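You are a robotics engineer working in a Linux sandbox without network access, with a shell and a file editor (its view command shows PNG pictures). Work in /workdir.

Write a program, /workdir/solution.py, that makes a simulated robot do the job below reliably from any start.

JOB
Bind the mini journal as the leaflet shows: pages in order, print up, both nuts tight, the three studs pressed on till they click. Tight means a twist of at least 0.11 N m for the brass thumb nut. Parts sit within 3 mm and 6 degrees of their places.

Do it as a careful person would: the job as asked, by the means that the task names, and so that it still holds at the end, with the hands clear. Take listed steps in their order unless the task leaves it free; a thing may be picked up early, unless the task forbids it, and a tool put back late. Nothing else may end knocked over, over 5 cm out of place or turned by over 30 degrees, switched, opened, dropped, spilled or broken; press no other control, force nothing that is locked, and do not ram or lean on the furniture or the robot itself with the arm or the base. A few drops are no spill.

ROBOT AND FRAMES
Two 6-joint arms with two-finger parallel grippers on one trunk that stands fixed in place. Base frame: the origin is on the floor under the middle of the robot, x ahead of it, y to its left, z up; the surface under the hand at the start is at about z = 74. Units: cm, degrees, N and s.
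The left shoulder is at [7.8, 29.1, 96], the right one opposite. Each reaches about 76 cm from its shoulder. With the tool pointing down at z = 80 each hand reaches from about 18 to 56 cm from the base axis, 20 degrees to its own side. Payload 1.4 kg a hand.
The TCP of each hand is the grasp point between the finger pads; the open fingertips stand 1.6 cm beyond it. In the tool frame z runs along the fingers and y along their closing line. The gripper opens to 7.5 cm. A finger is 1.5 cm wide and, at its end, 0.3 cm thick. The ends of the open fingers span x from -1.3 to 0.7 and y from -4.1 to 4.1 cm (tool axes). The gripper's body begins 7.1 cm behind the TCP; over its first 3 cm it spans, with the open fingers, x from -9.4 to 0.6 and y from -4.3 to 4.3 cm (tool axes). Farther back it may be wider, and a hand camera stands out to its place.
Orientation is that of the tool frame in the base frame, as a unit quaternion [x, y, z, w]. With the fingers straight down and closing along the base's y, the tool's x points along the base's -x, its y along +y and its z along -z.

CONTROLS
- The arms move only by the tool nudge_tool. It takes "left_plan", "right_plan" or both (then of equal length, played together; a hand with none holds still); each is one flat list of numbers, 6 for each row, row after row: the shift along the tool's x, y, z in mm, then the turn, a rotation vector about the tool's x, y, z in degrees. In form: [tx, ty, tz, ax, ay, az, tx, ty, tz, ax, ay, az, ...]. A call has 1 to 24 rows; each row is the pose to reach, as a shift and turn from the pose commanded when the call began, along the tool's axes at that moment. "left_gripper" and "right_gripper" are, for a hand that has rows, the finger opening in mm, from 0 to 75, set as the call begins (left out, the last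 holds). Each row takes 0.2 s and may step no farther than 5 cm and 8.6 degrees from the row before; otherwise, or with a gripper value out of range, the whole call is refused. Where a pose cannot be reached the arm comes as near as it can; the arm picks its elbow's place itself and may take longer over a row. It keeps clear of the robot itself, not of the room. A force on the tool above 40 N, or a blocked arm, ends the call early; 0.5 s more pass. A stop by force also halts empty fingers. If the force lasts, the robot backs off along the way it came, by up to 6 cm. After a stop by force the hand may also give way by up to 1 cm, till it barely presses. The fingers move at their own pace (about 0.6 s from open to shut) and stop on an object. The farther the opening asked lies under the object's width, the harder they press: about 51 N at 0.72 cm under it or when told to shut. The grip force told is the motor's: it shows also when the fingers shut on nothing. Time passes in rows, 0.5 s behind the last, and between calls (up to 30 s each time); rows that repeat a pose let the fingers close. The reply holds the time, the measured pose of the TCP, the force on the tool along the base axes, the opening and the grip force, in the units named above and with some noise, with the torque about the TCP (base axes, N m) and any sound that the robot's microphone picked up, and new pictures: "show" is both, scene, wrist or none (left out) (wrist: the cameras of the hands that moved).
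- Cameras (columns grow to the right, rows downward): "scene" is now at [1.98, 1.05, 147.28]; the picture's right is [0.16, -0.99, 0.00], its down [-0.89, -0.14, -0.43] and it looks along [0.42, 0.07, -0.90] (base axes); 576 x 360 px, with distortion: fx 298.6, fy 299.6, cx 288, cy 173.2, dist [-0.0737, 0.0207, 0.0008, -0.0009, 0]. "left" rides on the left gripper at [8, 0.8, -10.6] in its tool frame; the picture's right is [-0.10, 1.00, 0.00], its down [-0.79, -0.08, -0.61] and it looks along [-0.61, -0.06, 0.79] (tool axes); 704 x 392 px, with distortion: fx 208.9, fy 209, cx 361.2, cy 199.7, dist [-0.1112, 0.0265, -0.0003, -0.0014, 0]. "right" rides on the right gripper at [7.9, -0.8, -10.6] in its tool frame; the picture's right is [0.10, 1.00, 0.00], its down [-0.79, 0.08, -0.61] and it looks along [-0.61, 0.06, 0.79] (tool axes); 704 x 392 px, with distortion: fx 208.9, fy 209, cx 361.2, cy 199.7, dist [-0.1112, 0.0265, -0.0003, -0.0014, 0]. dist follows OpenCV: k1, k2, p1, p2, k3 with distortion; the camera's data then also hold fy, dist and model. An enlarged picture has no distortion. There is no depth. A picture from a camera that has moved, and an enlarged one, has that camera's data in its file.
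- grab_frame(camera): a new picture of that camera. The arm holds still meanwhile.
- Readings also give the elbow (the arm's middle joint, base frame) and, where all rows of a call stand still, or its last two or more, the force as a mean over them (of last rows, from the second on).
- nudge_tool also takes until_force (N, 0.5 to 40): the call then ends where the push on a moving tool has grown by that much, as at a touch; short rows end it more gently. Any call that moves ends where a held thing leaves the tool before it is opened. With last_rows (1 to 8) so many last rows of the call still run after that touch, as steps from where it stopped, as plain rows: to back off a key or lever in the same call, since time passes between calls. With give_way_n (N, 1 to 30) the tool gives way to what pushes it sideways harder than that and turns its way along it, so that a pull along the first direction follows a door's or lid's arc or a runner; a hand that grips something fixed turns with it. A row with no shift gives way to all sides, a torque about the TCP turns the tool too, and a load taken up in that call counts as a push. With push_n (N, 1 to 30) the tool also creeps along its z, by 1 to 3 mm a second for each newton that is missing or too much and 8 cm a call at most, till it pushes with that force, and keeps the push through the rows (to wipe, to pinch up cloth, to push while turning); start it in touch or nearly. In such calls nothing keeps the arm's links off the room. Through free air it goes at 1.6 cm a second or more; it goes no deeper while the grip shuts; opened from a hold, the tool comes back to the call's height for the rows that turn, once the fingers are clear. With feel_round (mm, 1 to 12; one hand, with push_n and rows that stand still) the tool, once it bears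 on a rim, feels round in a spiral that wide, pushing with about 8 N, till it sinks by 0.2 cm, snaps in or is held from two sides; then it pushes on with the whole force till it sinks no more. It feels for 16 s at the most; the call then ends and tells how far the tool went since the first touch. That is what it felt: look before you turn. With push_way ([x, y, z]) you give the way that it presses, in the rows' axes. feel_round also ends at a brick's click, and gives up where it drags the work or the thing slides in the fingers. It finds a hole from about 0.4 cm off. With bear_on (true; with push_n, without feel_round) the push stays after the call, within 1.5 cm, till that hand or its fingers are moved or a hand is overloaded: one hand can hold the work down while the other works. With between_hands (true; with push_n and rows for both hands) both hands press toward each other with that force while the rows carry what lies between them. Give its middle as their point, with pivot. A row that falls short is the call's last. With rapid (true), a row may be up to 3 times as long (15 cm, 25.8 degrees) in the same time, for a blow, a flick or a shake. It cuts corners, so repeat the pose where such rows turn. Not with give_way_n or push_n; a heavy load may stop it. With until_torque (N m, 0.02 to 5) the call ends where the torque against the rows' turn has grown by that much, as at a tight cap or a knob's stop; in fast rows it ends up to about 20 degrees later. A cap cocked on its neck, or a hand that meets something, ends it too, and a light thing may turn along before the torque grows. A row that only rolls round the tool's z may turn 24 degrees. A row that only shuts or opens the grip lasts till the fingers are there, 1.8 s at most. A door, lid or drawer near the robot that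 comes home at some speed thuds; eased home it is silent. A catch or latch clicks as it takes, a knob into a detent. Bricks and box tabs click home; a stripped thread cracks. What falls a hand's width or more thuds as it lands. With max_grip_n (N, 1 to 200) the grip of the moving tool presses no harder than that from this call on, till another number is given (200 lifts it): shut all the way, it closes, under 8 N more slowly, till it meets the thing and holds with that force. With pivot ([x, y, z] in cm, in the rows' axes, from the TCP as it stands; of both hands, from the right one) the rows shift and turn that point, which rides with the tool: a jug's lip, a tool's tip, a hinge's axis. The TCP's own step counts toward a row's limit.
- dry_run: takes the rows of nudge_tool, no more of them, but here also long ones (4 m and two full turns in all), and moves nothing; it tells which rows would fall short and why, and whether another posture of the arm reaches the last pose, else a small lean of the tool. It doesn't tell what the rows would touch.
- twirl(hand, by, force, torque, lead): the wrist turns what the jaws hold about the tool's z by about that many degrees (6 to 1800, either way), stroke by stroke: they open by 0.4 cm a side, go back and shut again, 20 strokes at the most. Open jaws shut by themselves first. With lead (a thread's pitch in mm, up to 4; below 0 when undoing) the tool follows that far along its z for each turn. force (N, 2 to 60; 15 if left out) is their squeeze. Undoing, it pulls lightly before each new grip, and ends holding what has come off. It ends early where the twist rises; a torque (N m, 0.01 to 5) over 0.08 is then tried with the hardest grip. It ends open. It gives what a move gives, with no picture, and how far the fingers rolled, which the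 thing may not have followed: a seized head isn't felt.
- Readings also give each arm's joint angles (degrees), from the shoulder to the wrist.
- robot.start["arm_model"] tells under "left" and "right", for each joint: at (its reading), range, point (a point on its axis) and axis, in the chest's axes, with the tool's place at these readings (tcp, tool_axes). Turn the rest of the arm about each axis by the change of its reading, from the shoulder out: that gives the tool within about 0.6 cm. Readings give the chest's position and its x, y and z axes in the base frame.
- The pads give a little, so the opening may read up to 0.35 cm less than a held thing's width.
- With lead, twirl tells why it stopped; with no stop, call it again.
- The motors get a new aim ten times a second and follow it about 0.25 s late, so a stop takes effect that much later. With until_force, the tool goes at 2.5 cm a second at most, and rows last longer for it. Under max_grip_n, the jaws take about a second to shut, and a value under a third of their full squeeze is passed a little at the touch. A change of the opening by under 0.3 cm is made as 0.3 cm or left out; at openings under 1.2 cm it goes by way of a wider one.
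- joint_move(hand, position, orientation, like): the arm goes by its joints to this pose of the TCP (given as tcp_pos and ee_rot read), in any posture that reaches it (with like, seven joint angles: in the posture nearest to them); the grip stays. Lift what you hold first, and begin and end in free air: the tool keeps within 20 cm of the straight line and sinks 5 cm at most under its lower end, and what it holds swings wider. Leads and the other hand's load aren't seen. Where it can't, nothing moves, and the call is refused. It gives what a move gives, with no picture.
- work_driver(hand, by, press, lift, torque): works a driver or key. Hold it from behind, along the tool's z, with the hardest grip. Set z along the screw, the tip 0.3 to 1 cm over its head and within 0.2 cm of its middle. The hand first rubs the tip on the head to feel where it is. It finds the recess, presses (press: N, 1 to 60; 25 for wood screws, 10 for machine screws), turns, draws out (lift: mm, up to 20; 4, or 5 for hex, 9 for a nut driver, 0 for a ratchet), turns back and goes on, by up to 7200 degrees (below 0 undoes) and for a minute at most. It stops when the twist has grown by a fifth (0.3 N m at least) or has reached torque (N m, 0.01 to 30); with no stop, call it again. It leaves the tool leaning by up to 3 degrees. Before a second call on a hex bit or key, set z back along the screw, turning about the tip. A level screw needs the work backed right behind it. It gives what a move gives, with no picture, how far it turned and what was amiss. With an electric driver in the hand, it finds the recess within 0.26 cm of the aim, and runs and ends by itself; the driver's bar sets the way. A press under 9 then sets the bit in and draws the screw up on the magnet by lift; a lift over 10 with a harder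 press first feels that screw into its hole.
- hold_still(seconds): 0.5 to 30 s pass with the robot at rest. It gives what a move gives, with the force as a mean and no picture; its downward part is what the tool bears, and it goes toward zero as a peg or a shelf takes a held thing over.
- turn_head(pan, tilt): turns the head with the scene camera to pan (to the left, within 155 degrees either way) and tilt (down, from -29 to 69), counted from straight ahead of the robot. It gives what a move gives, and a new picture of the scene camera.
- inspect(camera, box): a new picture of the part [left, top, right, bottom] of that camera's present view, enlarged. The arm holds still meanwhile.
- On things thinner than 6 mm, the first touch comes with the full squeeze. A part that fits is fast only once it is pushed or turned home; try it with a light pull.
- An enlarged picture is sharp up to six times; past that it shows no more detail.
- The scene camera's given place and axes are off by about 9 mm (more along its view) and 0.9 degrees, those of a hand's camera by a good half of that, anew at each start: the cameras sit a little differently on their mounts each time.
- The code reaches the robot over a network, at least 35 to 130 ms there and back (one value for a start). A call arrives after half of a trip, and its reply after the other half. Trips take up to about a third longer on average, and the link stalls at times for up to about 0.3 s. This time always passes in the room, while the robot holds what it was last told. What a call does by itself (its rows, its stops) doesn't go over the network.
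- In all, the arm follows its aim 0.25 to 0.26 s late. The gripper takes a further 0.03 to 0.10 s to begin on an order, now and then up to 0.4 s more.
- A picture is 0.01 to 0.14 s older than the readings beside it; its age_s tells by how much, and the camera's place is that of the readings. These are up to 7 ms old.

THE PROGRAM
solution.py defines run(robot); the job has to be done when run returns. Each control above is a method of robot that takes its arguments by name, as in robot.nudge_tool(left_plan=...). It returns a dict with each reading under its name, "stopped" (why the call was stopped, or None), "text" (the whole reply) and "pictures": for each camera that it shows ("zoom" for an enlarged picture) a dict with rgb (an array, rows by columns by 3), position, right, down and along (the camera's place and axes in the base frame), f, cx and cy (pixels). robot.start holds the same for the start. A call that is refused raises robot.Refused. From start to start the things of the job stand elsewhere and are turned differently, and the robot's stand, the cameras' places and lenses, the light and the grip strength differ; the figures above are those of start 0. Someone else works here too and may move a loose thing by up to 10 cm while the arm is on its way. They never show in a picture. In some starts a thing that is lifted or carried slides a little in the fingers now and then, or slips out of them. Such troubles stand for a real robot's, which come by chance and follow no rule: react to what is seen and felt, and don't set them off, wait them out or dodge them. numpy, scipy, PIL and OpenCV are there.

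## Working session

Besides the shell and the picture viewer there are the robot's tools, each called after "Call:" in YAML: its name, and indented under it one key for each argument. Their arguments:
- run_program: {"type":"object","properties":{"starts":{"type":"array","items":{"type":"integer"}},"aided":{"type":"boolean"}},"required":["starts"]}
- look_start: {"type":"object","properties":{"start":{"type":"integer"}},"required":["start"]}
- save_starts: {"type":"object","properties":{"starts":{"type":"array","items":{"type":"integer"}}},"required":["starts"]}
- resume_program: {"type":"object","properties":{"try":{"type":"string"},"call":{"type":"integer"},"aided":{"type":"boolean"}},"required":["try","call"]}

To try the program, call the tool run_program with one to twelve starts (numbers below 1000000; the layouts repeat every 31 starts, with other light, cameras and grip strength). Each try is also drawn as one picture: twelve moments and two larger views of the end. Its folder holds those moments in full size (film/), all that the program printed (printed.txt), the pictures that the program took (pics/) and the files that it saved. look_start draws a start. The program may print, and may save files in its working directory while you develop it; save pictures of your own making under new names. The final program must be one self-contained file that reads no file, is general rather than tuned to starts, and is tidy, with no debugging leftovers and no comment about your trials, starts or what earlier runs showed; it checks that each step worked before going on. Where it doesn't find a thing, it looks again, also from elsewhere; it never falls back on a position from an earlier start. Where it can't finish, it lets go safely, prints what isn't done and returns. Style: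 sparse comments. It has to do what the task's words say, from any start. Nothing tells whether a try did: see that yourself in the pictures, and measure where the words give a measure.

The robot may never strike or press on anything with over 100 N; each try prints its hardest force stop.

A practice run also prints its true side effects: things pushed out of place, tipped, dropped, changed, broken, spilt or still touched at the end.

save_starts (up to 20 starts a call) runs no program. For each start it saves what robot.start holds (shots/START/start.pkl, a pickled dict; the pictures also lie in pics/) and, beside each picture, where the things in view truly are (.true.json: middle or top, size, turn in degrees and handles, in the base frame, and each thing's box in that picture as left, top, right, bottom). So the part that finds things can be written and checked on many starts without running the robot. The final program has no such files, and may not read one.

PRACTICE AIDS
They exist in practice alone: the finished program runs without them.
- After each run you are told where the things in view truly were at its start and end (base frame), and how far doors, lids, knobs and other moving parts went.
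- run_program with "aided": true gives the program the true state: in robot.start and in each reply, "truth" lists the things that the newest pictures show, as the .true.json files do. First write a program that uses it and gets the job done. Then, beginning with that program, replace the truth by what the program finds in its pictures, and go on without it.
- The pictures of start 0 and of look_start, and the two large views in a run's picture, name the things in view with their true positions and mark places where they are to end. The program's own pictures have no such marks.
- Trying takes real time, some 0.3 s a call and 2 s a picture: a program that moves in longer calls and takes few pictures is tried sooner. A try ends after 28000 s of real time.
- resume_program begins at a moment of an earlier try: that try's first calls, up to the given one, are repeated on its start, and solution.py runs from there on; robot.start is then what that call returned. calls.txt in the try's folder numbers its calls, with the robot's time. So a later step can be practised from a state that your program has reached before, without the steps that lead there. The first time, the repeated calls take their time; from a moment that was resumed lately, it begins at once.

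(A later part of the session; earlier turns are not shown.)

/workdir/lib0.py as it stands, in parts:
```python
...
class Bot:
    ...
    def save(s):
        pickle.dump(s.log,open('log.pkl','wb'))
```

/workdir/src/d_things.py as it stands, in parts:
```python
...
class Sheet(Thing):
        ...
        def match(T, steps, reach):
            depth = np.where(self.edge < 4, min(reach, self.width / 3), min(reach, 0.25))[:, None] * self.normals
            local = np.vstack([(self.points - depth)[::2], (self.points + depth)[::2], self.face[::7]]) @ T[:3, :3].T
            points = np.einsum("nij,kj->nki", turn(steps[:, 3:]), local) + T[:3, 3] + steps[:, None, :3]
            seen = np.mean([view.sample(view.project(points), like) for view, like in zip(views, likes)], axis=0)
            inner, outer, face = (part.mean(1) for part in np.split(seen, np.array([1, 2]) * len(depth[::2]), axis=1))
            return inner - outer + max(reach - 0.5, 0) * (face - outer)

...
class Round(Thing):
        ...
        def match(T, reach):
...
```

Call:
run_program:
  starts: [279,280,281,282,283,284]

```text
start 279: the program ran to its end; ended at 1277 s after 789 calls; force stops 0; side effects: none; picture: runs/051_start279/film.png
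truly, at the start (base frame, cm): red page middle [30.0, 31.5, 75.8], turned -90.0 degrees; yellow page middle [45.0, -5.4, 75.8], turned -90.0 degrees; blue page middle [45.0, 40.5, 75.8], turned -90.0 degrees; brown page middle [30.0, -14.4, 75.8], turned -90.0 degrees; pink page middle [45.0, 22.5, 75.8], turned -90.0 degrees; green page middle [30.0, 40.6, 75.8], turned -90.0 degrees; orange page middle [30.0, -5.5, 75.8], turned -90.0 degrees; purple page middle [45.0, 31.6, 75.8], turned -90.0 degrees; teal page middle [30.0, 22.5, 75.8], turned -90.0 degrees; rose-printed cover middle [45.0, -14.5, 76.0], turned -90.0 degrees; dark spine strip middle [45.0, -23.0, 75.8], turned -90.0 degrees; red cover stud middle [21.6, 4.7, 74.9], turned -86.0 degrees; green cover stud middle [25.3, 0.6, 75.3], turned 70.0 degrees; blue cover stud middle [23.5, -31.2, 74.4], turned 1.0 degrees; brass thumb nut middle [28.9, -0.1, 75.6], turned 48.0 degrees; brass thumb nut middle [53.5, 13.9, 74.8], turned 90.0 degrees
truly, at the end (base frame, cm): red page middle [37.4, 8.5, 78.2], turned -91.0 degrees; yellow page middle [37.5, 8.6, 78.4], turned -91.0 degrees; blue page middle [37.5, 8.5, 78.5], turned -91.0 degrees; brown page middle [37.4, 8.6, 78.8], turned -91.0 degrees; pink page middle [37.6, 8.5, 79.0], turned -91.0 degrees; green page middle [37.5, 8.6, 79.1], turned -91.0 degrees; orange page middle [37.5, 8.5, 79.3], turned -91.0 degrees; purple page middle [37.5, 8.6, 79.5], turned -91.0 degrees; teal page middle [37.4, 8.5, 79.6], turned -91.0 degrees; rose-printed cover middle [37.5, 8.5, 80.0], turned -91.0 degrees; dark spine strip middle [37.5, 10.4, 80.0], turned -91.0 degrees; red cover stud middle [41.1, 7.4, 80.4], turned -176.0 degrees; green cover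 stud middle [37.5, 7.5, 80.4], turned 93.0 degrees; blue cover stud middle [33.9, 7.5, 80.4], turned 85.0 degrees; brass thumb nut middle [41.1, 10.4, 80.8], turned 34.0 degrees; brass thumb nut middle [33.9, 10.5, 80.8], turned -46.0 degrees
The journal is bound.

start 280: the program ran to its end; ended at 1341 s after 810 calls; force stops 0; side effects: none; picture: runs/051_start280/film.png
truly, at the start (base frame, cm): red page middle [35.0, 31.5, 75.8], turned -90.0 degrees; yellow page middle [50.0, -5.4, 75.8], turned -90.0 degrees; blue page middle [50.0, 40.5, 75.8], turned -90.0 degrees; brown page middle [35.0, -14.5, 75.8], turned -90.0 degrees; pink page middle [50.0, 22.5, 75.8], turned -90.0 degrees; green page middle [35.0, 40.6, 75.8], turned -90.0 degrees; orange page middle [35.0, -5.5, 75.8], turned -90.0 degrees; purple page middle [50.0, 31.6, 75.8], turned -90.0 degrees; teal page middle [35.0, 22.5, 75.8], turned -90.0 degrees; rose-printed cover middle [50.0, -14.5, 76.0], turned -90.0 degrees; dark spine strip middle [50.0, -23.0, 75.8], turned -90.0 degrees; red cover stud middle [31.5, 1.6, 75.3], turned -139.0 degrees; blue cover stud middle [26.6, -17.6, 74.4], turned 2.0 degrees; brass thumb nut middle [48.4, 0.4, 75.6], turned 74.0 degrees; brass thumb nut middle [56.7, 7.8, 75.6], turned 33.0 degrees; journal back board middle [42.5, 8.5, 79.5], turned -90.0 degrees
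truly, at the end (base frame, cm): red page middle [42.6, 8.4, 78.2], turned -90.0 degrees; yellow page middle [42.6, 8.5, 78.4], turned -91.0 degrees; blue page middle [42.6, 8.5, 78.5], turned -90.0 degrees; brown page middle [42.6, 8.5, 78.8], turned -90.0 degrees; pink page middle [42.6, 8.5, 79.0], turned -90.0 degrees; green page middle [42.6, 8.5, 79.1], turned -91.0 degrees; orange page middle [42.5, 8.5, 79.3], turned -91.0 degrees; purple page middle [42.6, 8.5, 79.5], turned -91.0 degrees; teal page middle [42.6, 8.5, 79.6], turned -91.0 degrees; rose-printed cover middle [42.5, 8.4, 80.0], turned -91.0 degrees; dark spine strip middle [42.6, 10.4, 80.0], turned -91.0 degrees; red cover stud middle [46.1, 7.4, 80.4], turned 173.0 degrees; green cover stud middle [42.5, 7.4, 80.4], turned 90.0 degrees; blue cover stud middle [38.9, 7.5, 80.4], turned 106.0 degrees; brass thumb nut middle [39.0, 10.4, 80.8], turned 123.0 degrees; brass thumb nut middle [46.2, 10.4, 80.8], turned -41.0 degrees
The journal is bound.

start 281: the program ran to its end; ended at 1229 s after 758 calls; force stops 0; side effects: none; picture: runs/051_start281/film.png
truly, at the start (base frame, cm): red page middle [35.0, 31.5, 75.8], turned -90.0 degrees; yellow page middle [50.0, -5.4, 75.8], turned -90.0 degrees; blue page middle [50.0, 40.5, 75.8], turned -90.0 degrees; brown page middle [35.0, -14.5, 75.8], turned -90.0 degrees; pink page middle [50.0, 22.5, 75.8], turned -90.0 degrees; green page middle [35.0, 40.6, 75.8], turned -90.0 degrees; orange page middle [35.0, -5.5, 75.8], turned -90.0 degrees; purple page middle [50.0, 31.6, 75.8], turned -90.0 degrees; teal page middle [35.0, 22.5, 75.8], turned -90.0 degrees; rose-printed cover middle [50.0, -14.5,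 76.0], turned -90.0 degrees; dark spine strip middle [50.0, -23.0, 75.8], turned -90.0 degrees; red cover stud middle [59.2, 14.8, 74.4], turned -23.0 degrees; green cover stud middle [26.3, 14.2, 74.4], turned -108.0 degrees; blue cover stud middle [45.2, -29.4, 75.3], turned 93.0 degrees; brass thumb nut middle [59.5, -7.1, 74.7], turned 102.0 degrees; brass thumb nut middle [59.3, 5.0, 74.7], turned 133.0 degrees
truly, at the end (base frame, cm): red page middle [42.5, 8.5, 78.2], turned -91.0 degrees; yellow page middle [42.5, 8.5, 78.4], turned -91.0 degrees; blue page middle [42.6, 8.5, 78.5], turned -90.0 degrees; brown page middle [42.5, 8.6, 78.8], turned -90.0 degrees; pink page middle [42.5, 8.5, 79.0], turned -90.0 degrees; green page middle [42.6, 8.6, 79.1], turned -90.0 degrees; orange page middle [42.6, 8.5, 79.3], turned -90.0 degrees; purple page middle [42.6, 8.6, 79.5], turned -90.0 degrees; teal page middle [42.5, 8.5, 79.6], turned -90.0 degrees; rose-printed cover middle [42.5, 8.5, 80.0], turned -90.0 degrees; dark spine strip middle [42.6, 10.4, 80.0], turned -90.0 degrees; red cover stud middle [46.1, 7.4, 80.4], turned -58.0 degrees; green cover stud middle [42.5, 7.5, 80.4], turned -179.0 degrees; blue cover stud middle [38.9, 7.5, 80.4], turned 157.0 degrees; brass thumb nut middle [46.2, 10.4, 80.8], turned 73.0 degrees; brass thumb nut middle [39.0, 10.4, 80.8], turned 70.0 degrees
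The journal is bound.

start 282: the program ran to its end; ended at 1208 s after 714 calls; force stops 0; side effects: none; picture: runs/051_start282/film.png
truly, at the start (base frame, cm): red page middle [30.0, 16.5, 75.8], turned -90.0 degrees; yellow page middle [45.0, -20.4, 75.8], turned -90.0 degrees; blue page middle [45.0, 25.5, 75.8], turned -90.0 degrees; brown page middle [30.0, -29.4, 75.8], turned -90.0 degrees; pink page middle [45.0, 7.5, 75.8], turned -90.0 degrees; green page middle [30.0, 25.6, 75.8], turned -90.0 degrees; orange page middle [30.0, -20.5, 75.8], turned -90.0 degrees; purple page middle [45.0, 16.6, 75.8], turned -90.0 degrees; teal page middle [30.0, 7.5, 75.8], turned -90.0 degrees; rose-printed cover middle [45.0, -29.5, 76.0], turned -90.0 degrees; dark spine strip middle [45.0, -38.0, 75.8], turned -90.0 degrees; red cover stud middle [20.8, -14.5, 74.4], turned -171.0 degrees; green cover stud middle [54.3, -18.9, 74.4], turned 7.0 degrees; blue cover stud middle [41.1, -41.1, 75.3], turned 18.0 degrees; brass thumb nut middle [24.9, 0.5, 75.6], turned -95.0 degrees; brass thumb nut middle [54.9, -30.2, 74.7], turned 90.0 degrees
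truly, at the end (base frame, cm): red page middle [37.4, -6.5, 78.2], turned -91.0 degrees; yellow page middle [37.4, -6.4, 78.4], turned -91.0 degrees; blue page middle [37.5, -6.5, 78.5], turned -91.0 degrees; brown page middle [37.4, -6.5, 78.8], turned -91.0 degrees; pink page middle [37.4, -6.5, 79.0], turned -91.0 degrees; green page middle [37.4, -6.4, 79.1], turned -91.0 degrees; orange page middle [37.5, -6.5, 79.3], turned -91.0 degrees; purple page middle [37.5, -6.4, 79.5], turned -91.0 degrees; teal page middle [37.4, -6.5, 79.6], turned -91.0 degrees; rose-printed cover middle [37.5, -6.5, 80.0], turned -91.0 degrees; dark spine strip middle [37.4, -4.6, 80.0], turned -91.0 degrees; red cover stud middle [41.0, -7.5, 80.4], turned -108.0 degrees; green cover stud middle [37.4, -7.5, 80.4], turned 31.0 degrees; blue cover stud middle [33.8, -7.4, 80.4], turned 87.0 degrees; brass thumb nut middle [33.9, -4.6, 80.8], turned -176.0 degrees; brass thumb nut middle [41.1, -4.6, 80.8], turned 161.0 degrees
The journal is bound.

start 283: the program ran to its end; ended at 1309 s after 749 calls; force stops 0; side effects: none; picture: runs/051_start283/film.png
truly, at the start (base frame, cm): red page middle [30.0, 16.5, 75.8], turned -90.0 degrees; yellow page middle [45.0, -20.4, 75.8], turned -90.0 degrees; blue page middle [45.0, 25.5, 75.8], turned -90.0 degrees; brown page middle [30.0, -29.5, 75.8], turned -90.0 degrees; pink page middle [45.0, 7.5, 75.8], turned -90.0 degrees; green page middle [30.0, 25.6, 75.8], turned -90.0 degrees; orange page middle [30.0, -20.5, 75.8], turned -90.0 degrees; purple page middle [45.0, 16.6, 75.8], turned -90.0 degrees; teal page middle [30.0, 7.5, 75.8], turned -90.0 degrees; rose-printed cover middle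 [45.0, -29.5, 76.0], turned -90.0 degrees; dark spine strip middle [45.0, -38.0, 75.8], turned -90.0 degrees; red cover stud middle [21.1, -8.4, 74.4], turned 18.0 degrees; green cover stud middle [35.4, -14.7, 75.3], turned 124.0 degrees; blue cover stud middle [27.4, -45.4, 74.4], turned 75.0 degrees; brass thumb nut middle [49.0, -8.3, 75.6], turned -117.0 degrees; brass thumb nut middle [39.6, 0.9, 75.6], turned 1.0 degrees
truly, at the end (base frame, cm): red page middle [37.6, -6.5, 78.2], turned -90.0 degrees; yellow page middle [37.6, -6.5, 78.4], turned -90.0 degrees; blue page middle [37.5, -6.5, 78.5], turned -90.0 degrees; brown page middle [37.6, -6.5, 78.8], turned -90.0 degrees; pink page middle [37.6, -6.5, 79.0], turned -90.0 degrees; green page middle [37.6, -6.4, 79.1], turned -90.0 degrees; orange page middle [37.6, -6.5, 79.3], turned -90.0 degrees; purple page middle [37.6, -6.5, 79.5], turned -90.0 degrees; teal page middle [37.5, -6.6, 79.6], turned -90.0 degrees; rose-printed cover middle [37.5, -6.6, 80.0], turned -90.0 degrees; dark spine strip middle [37.5, -4.7, 80.0], turned -90.0 degrees; red cover stud middle [41.1, -7.6, 80.4], turned 102.0 degrees; green cover stud middle [37.5, -7.6, 80.4], turned 151.0 degrees; blue cover stud middle [33.9, -7.6, 80.4], turned -104.0 degrees; brass thumb nut middle [41.2, -4.7, 80.8], turned -101.0 degrees; brass thumb nut middle [34.0, -4.6, 80.8], turned -37.0 degrees
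The journal is bound.

start 284: the program ran to its end; ended at 1247 s after 735 calls; force stops 0; side effects: none; picture: runs/051_start284/film.png
truly, at the start (base frame, cm): red page middle [30.0, 26.5, 75.8], turned -90.0 degrees; yellow page middle [45.0, -10.4, 75.8], turned -90.0 degrees; blue page middle [45.0, 35.5, 75.8], turned -90.0 degrees; brown page middle [30.0, -19.4, 75.8], turned -90.0 degrees; pink page middle [45.0, 17.5, 75.8], turned -90.0 degrees; green page middle [30.0, 35.6, 75.8], turned -90.0 degrees; orange page middle [30.0, -10.5, 75.8], turned -90.0 degrees; purple page middle [45.0, 26.6, 75.8], turned -90.0 degrees; teal page middle [30.0, 17.5, 75.8], turned -90.0 degrees; rose-printed cover middle [45.0, -19.5, 76.0], turned -90.0 degrees; dark spine strip middle [45.0, -28.0, 75.8], turned -90.0 degrees; red cover stud middle [48.3, 9.4, 75.3], turned -171.0 degrees; green cover stud middle [24.9, 2.1, 75.3], turned 47.0 degrees; blue cover stud middle [20.2, -29.4, 74.4], turned -115.0 degrees; brass thumb nut middle [51.7, 1.6, 75.6], turned -168.0 degrees; brass thumb nut middle [21.4, -5.5, 74.7], turned 110.0 degrees
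truly, at the end (base frame, cm): red page middle [37.5, 3.5, 78.2], turned -91.0 degrees; yellow page middle [37.5, 3.6, 78.4], turned -91.0 degrees; blue page middle [37.5, 3.5, 78.5], turned -91.0 degrees; brown page middle [37.5, 3.6, 78.8], turned -91.0 degrees; pink page middle [37.5, 3.5, 79.0], turned -91.0 degrees; green page middle [37.5, 3.6, 79.1], turned -91.0 degrees; orange page middle [37.4, 3.6, 79.3], turned -91.0 degrees; purple page middle [37.5, 3.6, 79.5], turned -91.0 degrees; teal page middle [37.5, 3.5, 79.6], turned -91.0 degrees; rose-printed cover middle [37.5, 3.5, 80.0], turned -91.0 degrees; dark spine strip middle [37.6, 5.4, 80.0], turned -91.0 degrees; red cover stud middle [41.1, 2.4, 80.4], turned 60.0 degrees; green cover stud middle [37.5, 2.5, 80.4], turned 63.0 degrees; blue cover stud middle [33.9, 2.6, 80.4], turned 12.0 degrees; brass thumb nut middle [34.0, 5.4, 80.8], turned 0.0 degrees; brass thumb nut middle [41.2, 5.4, 80.8], turned 6.0 degrees
The journal is bound.
```

```bash
cd /workdir; ls runs/051_start279; ls runs/051_start279/film; cat runs/051_start279/printed.txt; for s in 279 280 281 282 283 284; do echo $s $(grep -c "" runs/051_start$s/calls.txt) $(grep -ci "left the tool\|thud" runs/051_start$s/calls.txt); done; head -5 runs/051_start279/calls.txt
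```

```text
calls.txt
film
film.png
pics
printed.txt
solution.py
00_0s.png
01_62s.png
02_111s.png
03_166s.png
04_234s.png
05_326s.png
06_405s.png
07_569s.png
08_788s.png
09_978s.png
10_1144s.png
11_1277s.png
The journal is bound.
279 789 0
280 810 0
281 758 0
282 714 0
283 749 0
284 735 0
1 4.8 s nudge_tool
2 5.6 s joint_move
3 10.9 s nudge_tool
4 11.7 s nudge_tool
5 12.5 s joint_move
```

View /workdir/runs/051_start279/film.png

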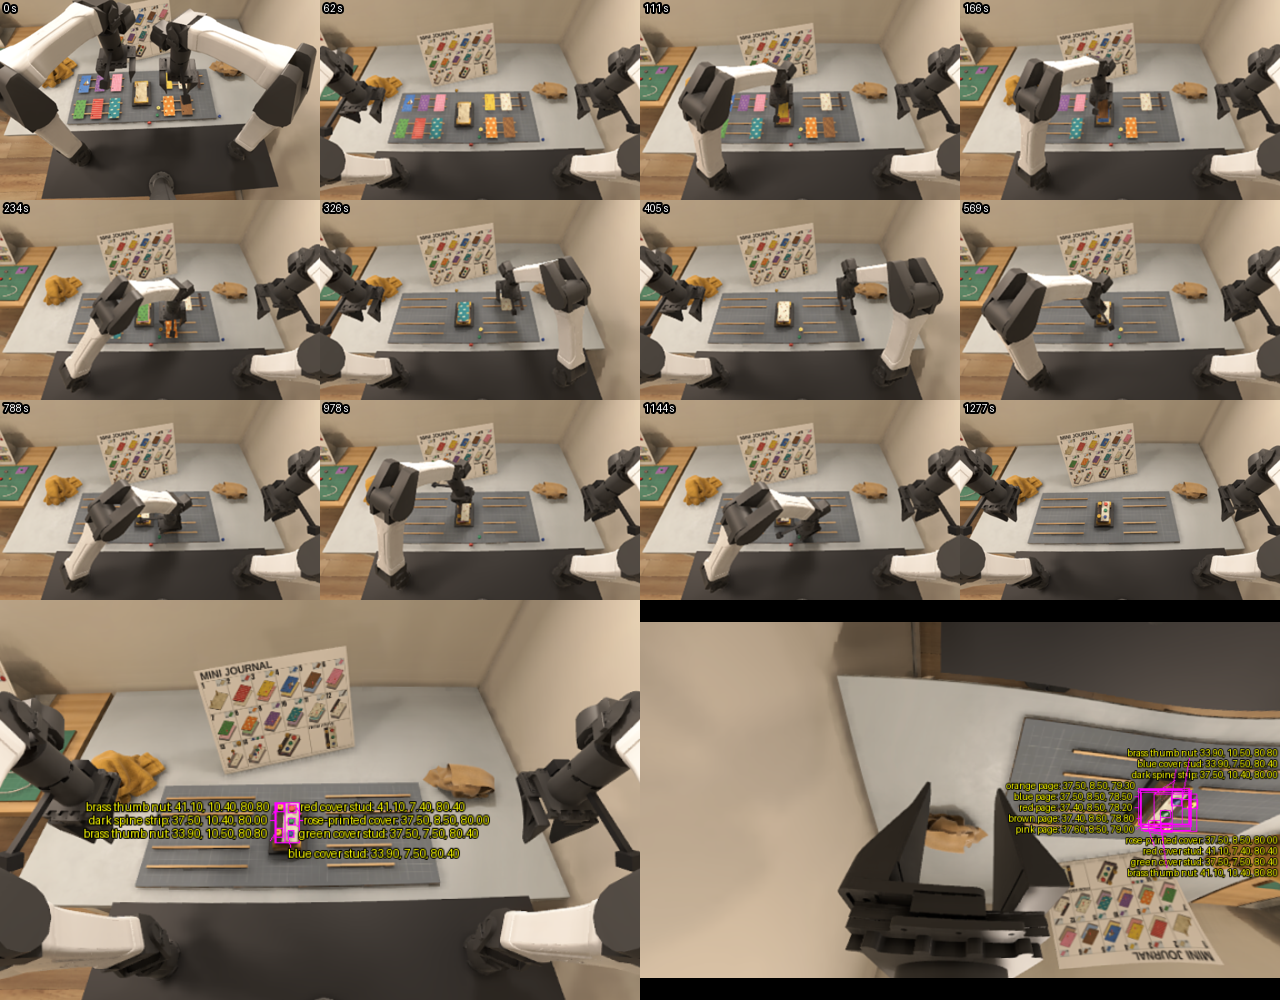

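Call:
run_program:
  starts: [285,286,287,288,289,290]

```text
start 285: the program ran to its end; ended at 1345 s after 826 calls; force stops 0; side effects: none; picture: runs/052_start285/film.png
truly, at the start (base frame, cm): red page middle [40.0, 21.5, 75.8], turned -90.0 degrees; yellow page middle [55.0, -15.4, 75.8], turned -90.0 degrees; blue page middle [55.0, 30.5, 75.8], turned -90.0 degrees; brown page middle [40.0, -24.5, 75.8], turned -90.0 degrees; pink page middle [55.0, 12.5, 75.8], turned -90.0 degrees; green page middle [40.0, 30.6, 75.8], turned -90.0 degrees; orange page middle [40.0, -15.5, 75.8], turned -90.0 degrees; purple page middle [55.0, 21.6, 75.8], turned -90.0 degrees; teal page middle [40.0, 12.5, 75.8], turned -90.0 degrees; rose-printed cover middle [55.0, -24.5, 76.0], turned -90.0 degrees; dark spine strip middle [55.0, -33.0, 75.8], turned -90.0 degrees; red cover stud middle [64.4, -15.7, 74.4], turned -8.0 degrees; green cover stud middle [38.5, -8.7, 75.3], turned -94.0 degrees; blue cover stud middle [57.8, -38.9, 75.3], turned -32.0 degrees; brass thumb nut middle [34.4, 5.4, 75.6], turned -167.0 degrees; brass thumb nut middle [52.5, -10.1, 75.6], turned 120.0 degrees
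truly, at the end (base frame, cm): red page middle [47.4, -1.5, 78.2], turned -91.0 degrees; yellow page middle [47.4, -1.4, 78.4], turned -91.0 degrees; blue page middle [47.4, -1.5, 78.5], turned -91.0 degrees; brown page middle [47.5, -1.4, 78.8], turned -91.0 degrees; pink page middle [47.4, -1.5, 79.0], turned -91.0 degrees; green page middle [47.4, -1.4, 79.1], turned -91.0 degrees; orange page middle [47.4, -1.5, 79.3], turned -91.0 degrees; purple page middle [47.4, -1.4, 79.5], turned -91.0 degrees; teal page middle [47.5, -1.5, 79.6], turned -91.0 degrees; rose-printed cover middle [47.4, -1.5, 80.0], turned -91.0 degrees; dark spine strip middle [47.5, 0.4, 80.0], turned -91.0 degrees; red cover stud middle [51.0, -2.6, 80.4], turned 29.0 degrees; green cover stud middle [47.4, -2.5, 80.4], turned -90.0 degrees; blue cover stud middle [43.8, -2.4, 80.4], turned 54.0 degrees; brass thumb nut middle [43.9, 0.4, 80.8], turned 49.0 degrees; brass thumb nut middle [51.1, 0.4, 80.8], turned 32.0 degrees
The journal is bound.

start 286: the program ran to its end; ended at 1349 s after 839 calls; force stops 0; side effects: none; picture: runs/052_start286/film.png
truly, at the start (base frame, cm): red page middle [40.0, 36.5, 75.8], turned -90.0 degrees; yellow page middle [55.0, -0.4, 75.8], turned -90.0 degrees; blue page middle [55.0, 45.5, 75.8], turned -90.0 degrees; brown page middle [40.0, -9.4, 75.8], turned -90.0 degrees; pink page middle [55.0, 27.5, 75.8], turned -90.0 degrees; green page middle [40.0, 45.6, 75.8], turned -90.0 degrees; orange page middle [40.0, -0.5, 75.8], turned -90.0 degrees; purple page middle [55.0, 36.6, 75.8], turned -90.0 degrees; teal page middle [40.0, 27.5, 75.8], turned -90.0 degrees; rose-printed cover middle [55.0, -9.5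, 76.0], turned -90.0 degrees; dark spine strip middle [55.0, -18.0, 75.8], turned -90.0 degrees; red cover stud middle [40.5, 5.0, 75.3], turned -23.0 degrees; blue cover stud middle [37.1, -23.9, 75.3], turned -8.0 degrees; journal back board middle [47.5, 13.5, 79.5], turned -90.0 degrees; binding block middle [47.5, 13.5, 76.6], turned -90.0 degrees; grey project board middle [47.5, 13.5, 74.8], turned -90.0 degrees
truly, at the end (base frame, cm): red page middle [47.5, 13.5, 78.2], turned -90.0 degrees; blue page middle [47.7, 13.5, 78.5], turned -90.0 degrees; brown page middle [47.6, 13.6, 78.8], turned -90.0 degrees; pink page middle [47.6, 13.5, 79.0], turned -90.0 degrees; green page middle [47.6, 13.6, 79.1], turned -90.0 degrees; orange page middle [47.6, 13.5, 79.3], turned -90.0 degrees; purple page middle [47.6, 13.6, 79.5], turned -90.0 degrees; teal page middle [47.6, 13.5, 79.6], turned -90.0 degrees; rose-printed cover middle [47.6, 13.5, 80.0], turned -90.0 degrees; dark spine strip middle [47.6, 15.4, 80.0], turned -91.0 degrees; red cover stud middle [51.2, 12.5, 80.4], turned -80.0 degrees; green cover stud middle [47.6, 12.5, 80.4], turned -56.0 degrees; blue cover stud middle [44.0, 12.5, 80.4], turned 37.0 degrees; brass thumb nut middle [51.2, 15.4, 80.8], turned -60.0 degrees; brass thumb nut middle [44.0, 15.4, 80.8], turned 150.0 degrees; journal back board middle [47.6, 13.5, 79.5], turned -90.0 degrees
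The journal is bound.

start 287: the program ran to its end; ended at 1631 s after 1020 calls; force stops 0; side effects: none; picture: runs/052_start287/film.png
truly, at the start (base frame, cm): red page middle [45.0, 31.5, 75.8], turned -90.0 degrees; yellow page middle [60.0, -5.4, 75.8], turned -90.0 degrees; blue page middle [60.0, 40.5, 75.8], turned -90.0 degrees; brown page middle [45.0, -14.4, 75.8], turned -90.0 degrees; pink page middle [60.0, 22.5, 75.8], turned -90.0 degrees; green page middle [45.0, 40.6, 75.8], turned -90.0 degrees; orange page middle [45.0, -5.5, 75.8], turned -90.0 degrees; purple page middle [60.0, 31.6, 75.8], turned -90.0 degrees; teal page middle [45.0, 22.5, 75.8], turned -90.0 degrees; rose-printed cover middle [60.0, -14.5, 76.0], turned -90.0 degrees; dark spine strip middle [60.0, -23.0, 75.8], turned -90.0 degrees; red cover stud middle [52.8, 0.4, 75.3], turned 122.0 degrees; green cover stud middle [36.0, 9.1, 74.4], turned 99.0 degrees; blue cover stud middle [43.4, -28.3, 75.3], turned -153.0 degrees; brass thumb nut middle [41.0, 1.9, 75.6], turned -167.0 degrees; brown muslin middle [66.0, -43.3, 76.6], its own corners [[63.9, -43.8, 74.1], [67.5, -51.0, 74.8], [63.3, -37.4, 79.5], [69.2, -31.4, 74.1]], 13% lying open
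truly, at the end (base frame, cm): red page middle [52.5, 8.5, 78.2], turned -90.0 degrees; yellow page middle [52.6, 8.5, 78.4], turned -90.0 degrees; blue page middle [52.6, 8.5, 78.5], turned -90.0 degrees; brown page middle [52.6, 8.5, 78.8], turned -90.0 degrees; pink page middle [52.6, 8.5, 79.0], turned -90.0 degrees; green page middle [52.6, 8.6, 79.1], turned -90.0 degrees; orange page middle [52.6, 8.5, 79.3], turned -90.0 degrees; purple page middle [52.6, 8.6, 79.5], turned -90.0 degrees; teal page middle [52.6, 8.5, 79.6], turned -90.0 degrees; rose-printed cover middle [52.6, 8.5, 80.0], turned -90.0 degrees; dark spine strip middle [52.6, 10.4, 80.0], turned -90.0 degrees; red cover stud middle [56.2, 7.5, 80.4], turned 101.0 degrees; green cover stud middle [52.6, 7.5, 80.4], turned 158.0 degrees; blue cover stud middle [49.0, 7.5, 80.4], turned -115.0 degrees; brass thumb nut middle [56.1, 10.4, 80.8], turned -123.0 degrees; brass thumb nut middle [48.9, 10.4, 80.8], turned 76.0 degrees
The journal is bound.

start 288: the program ran to its end; ended at 1250 s after 747 calls; force stops 0; side effects: none; picture: runs/052_start288/film.png
truly, at the start (base frame, cm): red page middle [40.0, 26.5, 75.8], turned -90.0 degrees; yellow page middle [55.0, -10.4, 75.8], turned -90.0 degrees; blue page middle [55.0, 35.5, 75.8], turned -90.0 degrees; brown page middle [40.0, -19.4, 75.8], turned -90.0 degrees; pink page middle [55.0, 17.5, 75.8], turned -90.0 degrees; green page middle [40.0, 35.6, 75.8], turned -90.0 degrees; orange page middle [40.0, -10.5, 75.8], turned -90.0 degrees; purple page middle [55.0, 26.6, 75.8], turned -90.0 degrees; teal page middle [40.0, 17.5, 75.8], turned -90.0 degrees; rose-printed cover middle [55.0, -19.5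, 76.0], turned -90.0 degrees; dark spine strip middle [55.0, -28.0, 75.8], turned -90.0 degrees; red cover stud middle [31.3, -3.8, 74.4], turned 83.0 degrees; green cover stud middle [38.8, -4.7, 75.3], turned 90.0 degrees; blue cover stud middle [35.4, -24.6, 75.3], turned 69.0 degrees; brass thumb nut middle [61.2, -2.8, 75.6], turned 177.0 degrees; brass thumb nut middle [35.8, 9.9, 75.6], turned -161.0 degrees
truly, at the end (base frame, cm): red page middle [47.5, 3.6, 78.2], turned -91.0 degrees; yellow page middle [47.4, 3.6, 78.4], turned -91.0 degrees; blue page middle [47.4, 3.5, 78.5], turned -91.0 degrees; brown page middle [47.5, 3.6, 78.8], turned -91.0 degrees; pink page middle [47.5, 3.5, 79.0], turned -91.0 degrees; green page middle [47.5, 3.6, 79.1], turned -91.0 degrees; orange page middle [47.4, 3.6, 79.3], turned -91.0 degrees; purple page middle [47.5, 3.6, 79.5], turned -91.0 degrees; teal page middle [47.5, 3.5, 79.6], turned -91.0 degrees; rose-printed cover middle [47.4, 3.5, 80.0], turned -91.0 degrees; dark spine strip middle [47.5, 5.4, 80.0], turned -91.0 degrees; red cover stud middle [51.0, 2.5, 80.4], turned 177.0 degrees; green cover stud middle [47.4, 2.5, 80.4], turned 67.0 degrees; blue cover stud middle [43.8, 2.6, 80.4], turned 113.0 degrees; brass thumb nut middle [51.1, 5.4, 80.8], turned 127.0 degrees; brass thumb nut middle [43.9, 5.5, 80.8], turned 154.0 degrees
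The journal is bound.

start 289: the program ran to its end; ended at 1436 s after 875 calls; force stops 0; side effects: none; picture: runs/052_start289/film.png
truly, at the start (base frame, cm): red page middle [35.0, 31.5, 75.8], turned -90.0 degrees; yellow page middle [50.0, -5.4, 75.8], turned -90.0 degrees; blue page middle [50.0, 40.5, 75.8], turned -90.0 degrees; brown page middle [35.0, -14.5, 75.8], turned -90.0 degrees; pink page middle [50.0, 22.5, 75.8], turned -90.0 degrees; green page middle [35.0, 40.6, 75.8], turned -90.0 degrees; orange page middle [35.0, -5.5, 75.8], turned -90.0 degrees; purple page middle [50.0, 31.6, 75.8], turned -90.0 degrees; teal page middle [35.0, 22.5, 75.8], turned -90.0 degrees; rose-printed cover middle [50.0, -14.5, 76.0], turned -90.0 degrees; dark spine strip middle [50.0, -23.0, 75.8], turned -90.0 degrees; red cover stud middle [58.4, 5.3, 74.9], turned -92.0 degrees; green cover stud middle [26.0, 2.3, 74.4], turned -130.0 degrees; blue cover stud middle [42.1, -30.6, 74.4], turned 159.0 degrees; brass thumb nut middle [60.5, -6.9, 74.7], turned 125.0 degrees; brass thumb nut middle [34.0, -0.4, 75.6], turned -5.0 degrees
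truly, at the end (base frame, cm): red page middle [42.6, 8.5, 78.2], turned -90.0 degrees; yellow page middle [42.6, 8.6, 78.4], turned -90.0 degrees; blue page middle [42.5, 8.5, 78.5], turned -90.0 degrees; brown page middle [42.6, 8.6, 78.8], turned -90.0 degrees; pink page middle [42.5, 8.5, 79.0], turned -90.0 degrees; green page middle [42.5, 8.6, 79.1], turned -89.0 degrees; orange page middle [42.6, 8.5, 79.3], turned -90.0 degrees; purple page middle [42.6, 8.6, 79.5], turned -90.0 degrees; teal page middle [42.5, 8.5, 79.6], turned -90.0 degrees; rose-printed cover middle [42.6, 8.5, 80.0], turned -90.0 degrees; dark spine strip middle [42.5, 10.4, 80.0], turned -90.0 degrees; red cover stud middle [46.2, 7.5, 80.4], turned -170.0 degrees; green cover stud middle [42.6, 7.5, 80.4], turned -112.0 degrees; blue cover stud middle [39.0, 7.5, 80.4], turned -71.0 degrees; brass thumb nut middle [39.0, 10.4, 80.8], turned -50.0 degrees; brass thumb nut middle [46.2, 10.4, 80.8], turned -22.0 degrees
The journal is bound.

start 290: the program ran to its end; ended at 1177 s after 664 calls; force stops 0; side effects: none; picture: runs/052_start290/film.png
truly, at the start (base frame, cm): red page middle [35.0, 31.5, 75.8], turned -90.0 degrees; yellow page middle [50.0, -5.4, 75.8], turned -90.0 degrees; blue page middle [50.0, 40.5, 75.8], turned -90.0 degrees; brown page middle [35.0, -14.4, 75.8], turned -90.0 degrees; pink page middle [50.0, 22.5, 75.8], turned -90.0 degrees; green page middle [35.0, 40.6, 75.8], turned -90.0 degrees; orange page middle [35.0, -5.5, 75.8], turned -90.0 degrees; purple page middle [50.0, 31.6, 75.8], turned -90.0 degrees; teal page middle [35.0, 22.5, 75.8], turned -90.0 degrees; rose-printed cover middle [50.0, -14.5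, 76.0], turned -90.0 degrees; dark spine strip middle [50.0, -23.0, 75.8], turned -90.0 degrees; red cover stud middle [32.2, 1.4, 75.3], turned -178.0 degrees; green cover stud middle [26.0, -6.3, 74.4], turned 152.0 degrees; blue cover stud middle [38.5, -23.7, 75.3], turned 46.0 degrees; brass thumb nut middle [46.2, 0.9, 75.6], turned 54.0 degrees; brass thumb nut middle [54.2, 12.2, 75.6], turned 73.0 degrees
truly, at the end (base frame, cm): red page middle [42.4, 8.6, 78.2], turned -91.0 degrees; yellow page middle [42.4, 8.7, 78.4], turned -91.0 degrees; blue page middle [42.4, 8.6, 78.5], turned -91.0 degrees; brown page middle [42.4, 8.6, 78.8], turned -90.0 degrees; pink page middle [42.5, 8.5, 79.0], turned -90.0 degrees; green page middle [42.5, 8.6, 79.1], turned -90.0 degrees; orange page middle [42.4, 8.5, 79.3], turned -90.0 degrees; purple page middle [42.5, 8.6, 79.5], turned -90.0 degrees; teal page middle [42.5, 8.5, 79.6], turned -90.0 degrees; rose-printed cover middle [42.4, 8.5, 80.0], turned -90.0 degrees; dark spine strip middle [42.4, 10.4, 80.0], turned -90.0 degrees; red cover stud middle [46.0, 7.5, 80.4], turned 133.0 degrees; green cover stud middle [42.4, 7.5, 80.4], turned -68.0 degrees; blue cover stud middle [38.8, 7.5, 80.4], turned 97.0 degrees; brass thumb nut middle [46.1, 10.4, 80.8], turned 166.0 degrees; brass thumb nut middle [38.9, 10.5, 80.8], turned -115.0 degrees
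The journal is bound.
```

```bash
cd /workdir; python3 - <<'EOF'
import glob,re,collections
cov=collections.defaultdict(list)
for d in sorted(glob.glob('runs/0*')):
    r,s=re.match(r'runs/(\d+)_start(\d+)',d).groups()
    if int(r)>=44: cov[int(s)%31].append(int(r))
print({k:cov.get(k,[]) for k in range(31)})
for d in sorted(glob.glob('runs/05[12]_*')):
    c=[l.split() for l in open(d+'/calls.txt')]
    s=''.join({'nudge_tool':'n','inspect':'i','joint_move':'J','turn_head':'H'}[x[3]] for x in c)
    print(d[-3:],len(s),'head',[m.start()+1 for m in re.finditer('H',s)],'recover?',[m.start()+1 for m in re.finditer('nnnJn+in+in+J',s)])
    if d[-3:] in('287','290'): print(s)
EOF
```

```text
{0: [44, 50, 51], 1: [46, 50, 51], 2: [48, 49, 51], 3: [46, 51], 4: [44, 51], 5: [46, 47, 51], 6: [44, 45, 52], 7: [48, 49, 52], 8: [44, 45, 50, 52], 9: [46, 52], 10: [44, 50, 52], 11: [48, 52], 12: [46], 13: [45], 14: [48], 15: [48], 16: [48], 17: [45, 50], 18: [46], 19: [48], 20: [49], 21: [48], 22: [49], 23: [46, 50], 24: [48], 25: [44, 45, 50], 26: [48], 27: [46, 48, 49], 28: [48], 29: [49], 30: [45, 50]}
279 789 head [6] recover? []
280 810 head [5] recover? []
281 758 head [5] recover? []
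282 714 head [6] recover? [201]
283 749 head [6] recover? []
284 735 head [5] recover? []
285 826 head [5] recover? [232]
286 839 head [6] recover? []
287 1020 head [5, 791] recover? []
nJnJHiiiiiniinininiininJinininininninininnninJininnninnnininnnJininninininninnninJininninninininninnninJininninnnininnnJinininininnnninninnninJininnnninninininnninJinininnininnnnininnnninninninnnnininnninJinininininnnninnininnninJininninnininnnninininnninJinininininnnninininnninnJinininnininnnnnJininnninininninnninininnnnnnnnninnJininninnininnnnnnJininnninininnnninnnninininnninininnnnnniniinJiiniinnnniiniiiiiniiniinnnnJiiniinnnnnnnnnnnnnnnniinnnnnnnnnnnnnnnnnniinnnnnnnnnnnnnnnnniinnnnnnnnnnnnnnnnJiiniinnnJiiniinnnnnnniinniininnniinnnJiiniinnnnniiniiiiiniinnnniiniinniinnniinnniiniinniinnnJiiniinnnnnnnnnnnnnnnnnniinnnnnnnnnnnnnnnnnnnnniinnnnnnnnnnnnnnnnnnnnniinnnnnnnnnnnnnnnnnnnnnnniinnnnnnnnnnnnnnnnnnnnnnniinnnnnnnnnnnnnnnnnnnnniinnnnnnnnnJiinniinJiiniinnnniiniininnnniinnnJiinnJnnHiiiiniinnnJiiniinnnnniiniiiiiniinniinnnniinnnniinnnniinnnniinniinniinnnnnnniiniinJiiniinnnnnniinniininnniinJiinJiinnJiiniinnnnniinniininnniinJiiniinnnniiniiiiiniiniiniinnnnnniiniinJiiniinnnniiniiiiiniinnniinnnniinnniiniinnnnnniin
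288 747 head [6] recover? []
289 875 head [5, 731] recover? [62]
290 664 head [6] recover? []
nJnnJHiiiiinniininniniininJinininininininnninJininnninninininnninJininnninninininnninJininnninininnnnininnininninnninJinininnininininnninJinininnininininnninJininininininnninJinininninininninnninJinininininininnninnJinininnininnnninninninnninJinininnininnnnnJinininininnnninnninininnninininnnnnnnnniniinnJiiniinnnnniinniiiiiniiniinnnJiiniinnnnnnnnnnnnnnnniinnnnnnnnnnnnnnnniinnnnnnnnnnnnnnnniinnnnnnnnnnnnnnnnnnJiiniinJiiniinnnnniinniiiiiniinniiniiniinnnJiiniinnnnnnnnnnnnnnnnniinnnnnnnnnnnnnnnnnniinnnnnnnnnnnnnnnniinnnnnnnnnnnnnnnnnnnJiinniinJiiniinnnniiniiiiiniinnnniinnniinnnnnnniiniinnnnJiiniinnnniinniiiiiniiniinnnnnniiniinJiiniinnnniiniiiiiniinniinnnnnnniin
```

View /workdir/runs/052_start286/film.png

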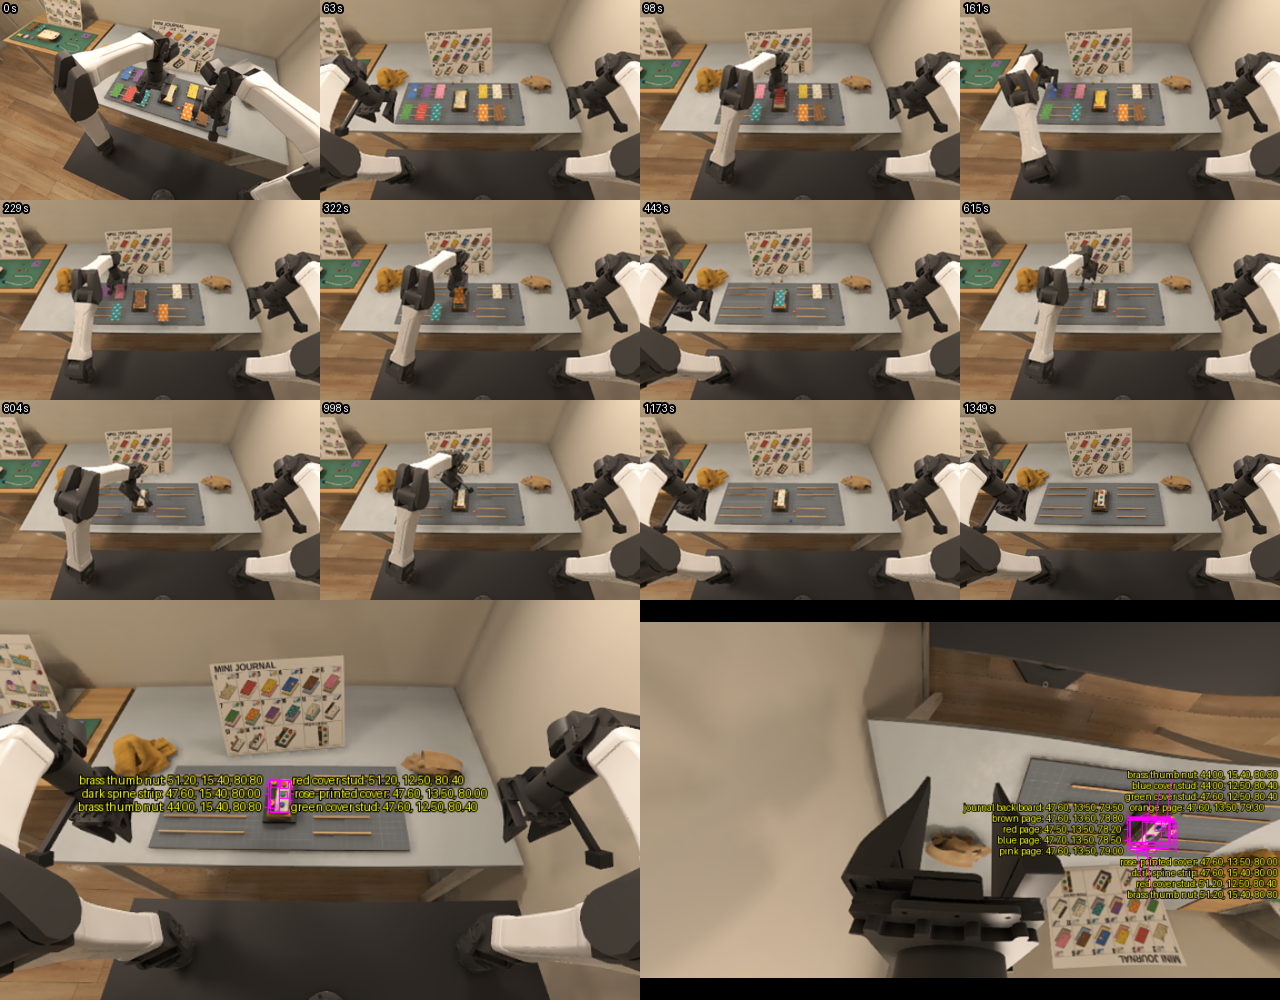

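```bash
cd /workdir && ls runs/051_start282/pics | sed -n '1,16p'; cat > t95.py <<'EOF'
import glob,sys,numpy as np
from PIL import Image,ImageDraw
def pics(d):
    calls=[l.split() for l in open(d+'/calls.txt')]
    ids=[int(c[0]) for c in calls if c[3] in('inspect','turn_head')]
    files=sorted(glob.glob(d+'/pics/*.png'),key=lambda f:(int(f.split('/')[-1].split('_')[0]),f))
    files=files[len(files)-len(ids):]
    return dict(zip(ids,files))
if __name__=='__main__':
    rows=[]
    for a in sys.argv[1:]:
        s,lo,hi=map(int,a.split(':')); P=pics(glob.glob(f'runs/05*_start{s}')[-1])
        rows+= [(f'{s}:{k}',f) for k,f in P.items() if lo<=k<=hi]
    w,h,c=300,168,6
    W=Image.new('RGB',(w*c,h*((len(rows)+c-1)//c)))
    for i,(t,f) in enumerate(rows):
        im=Image.open(f).convert('RGB').resize((w,h)); ImageDraw.Draw(im).text((3,3),t,fill=(255,255,0)); W.paste(im,(i%c*w,i//c*h))
    W.save('pics/m.png'); print(len(rows))
EOF
python3 t95.py 282:192:220 285:224:250 289:52:80
```

```text
000_left.json
000_left.png
000_right.json
000_right.png
000_scene.json
000_scene.png
008_scene.json
008_scene.png
009_zoom.json
009_zoom.png
010_zoom.json
010_zoom.png
011_zoom.json
011_zoom.png
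012_zoom.json
012_zoom.png
22
```

View /workdir/pics/m.png

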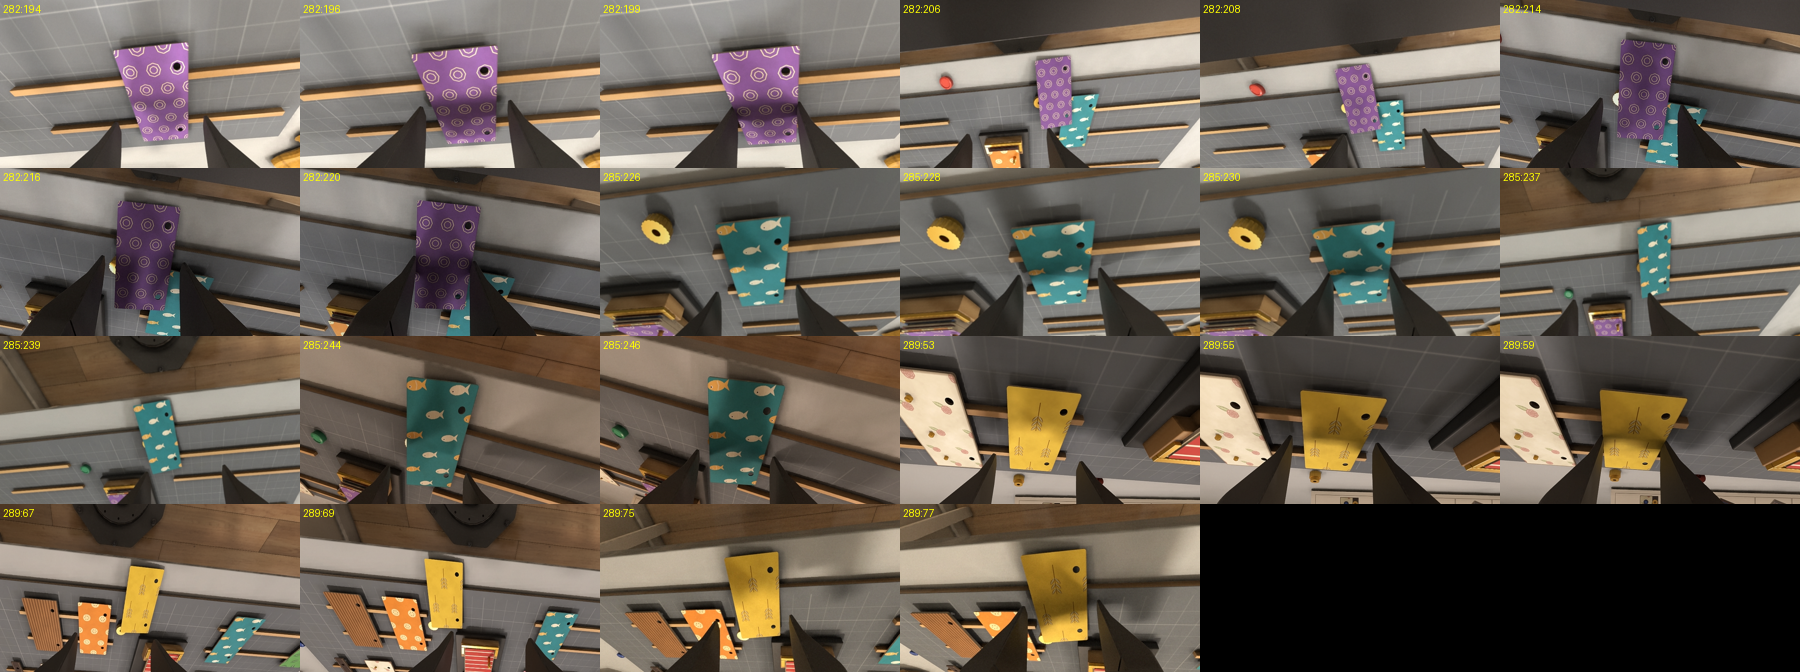

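```bash
cd /workdir && python3 t95.py 287:755:806 289:712:745
```

```text
40
```

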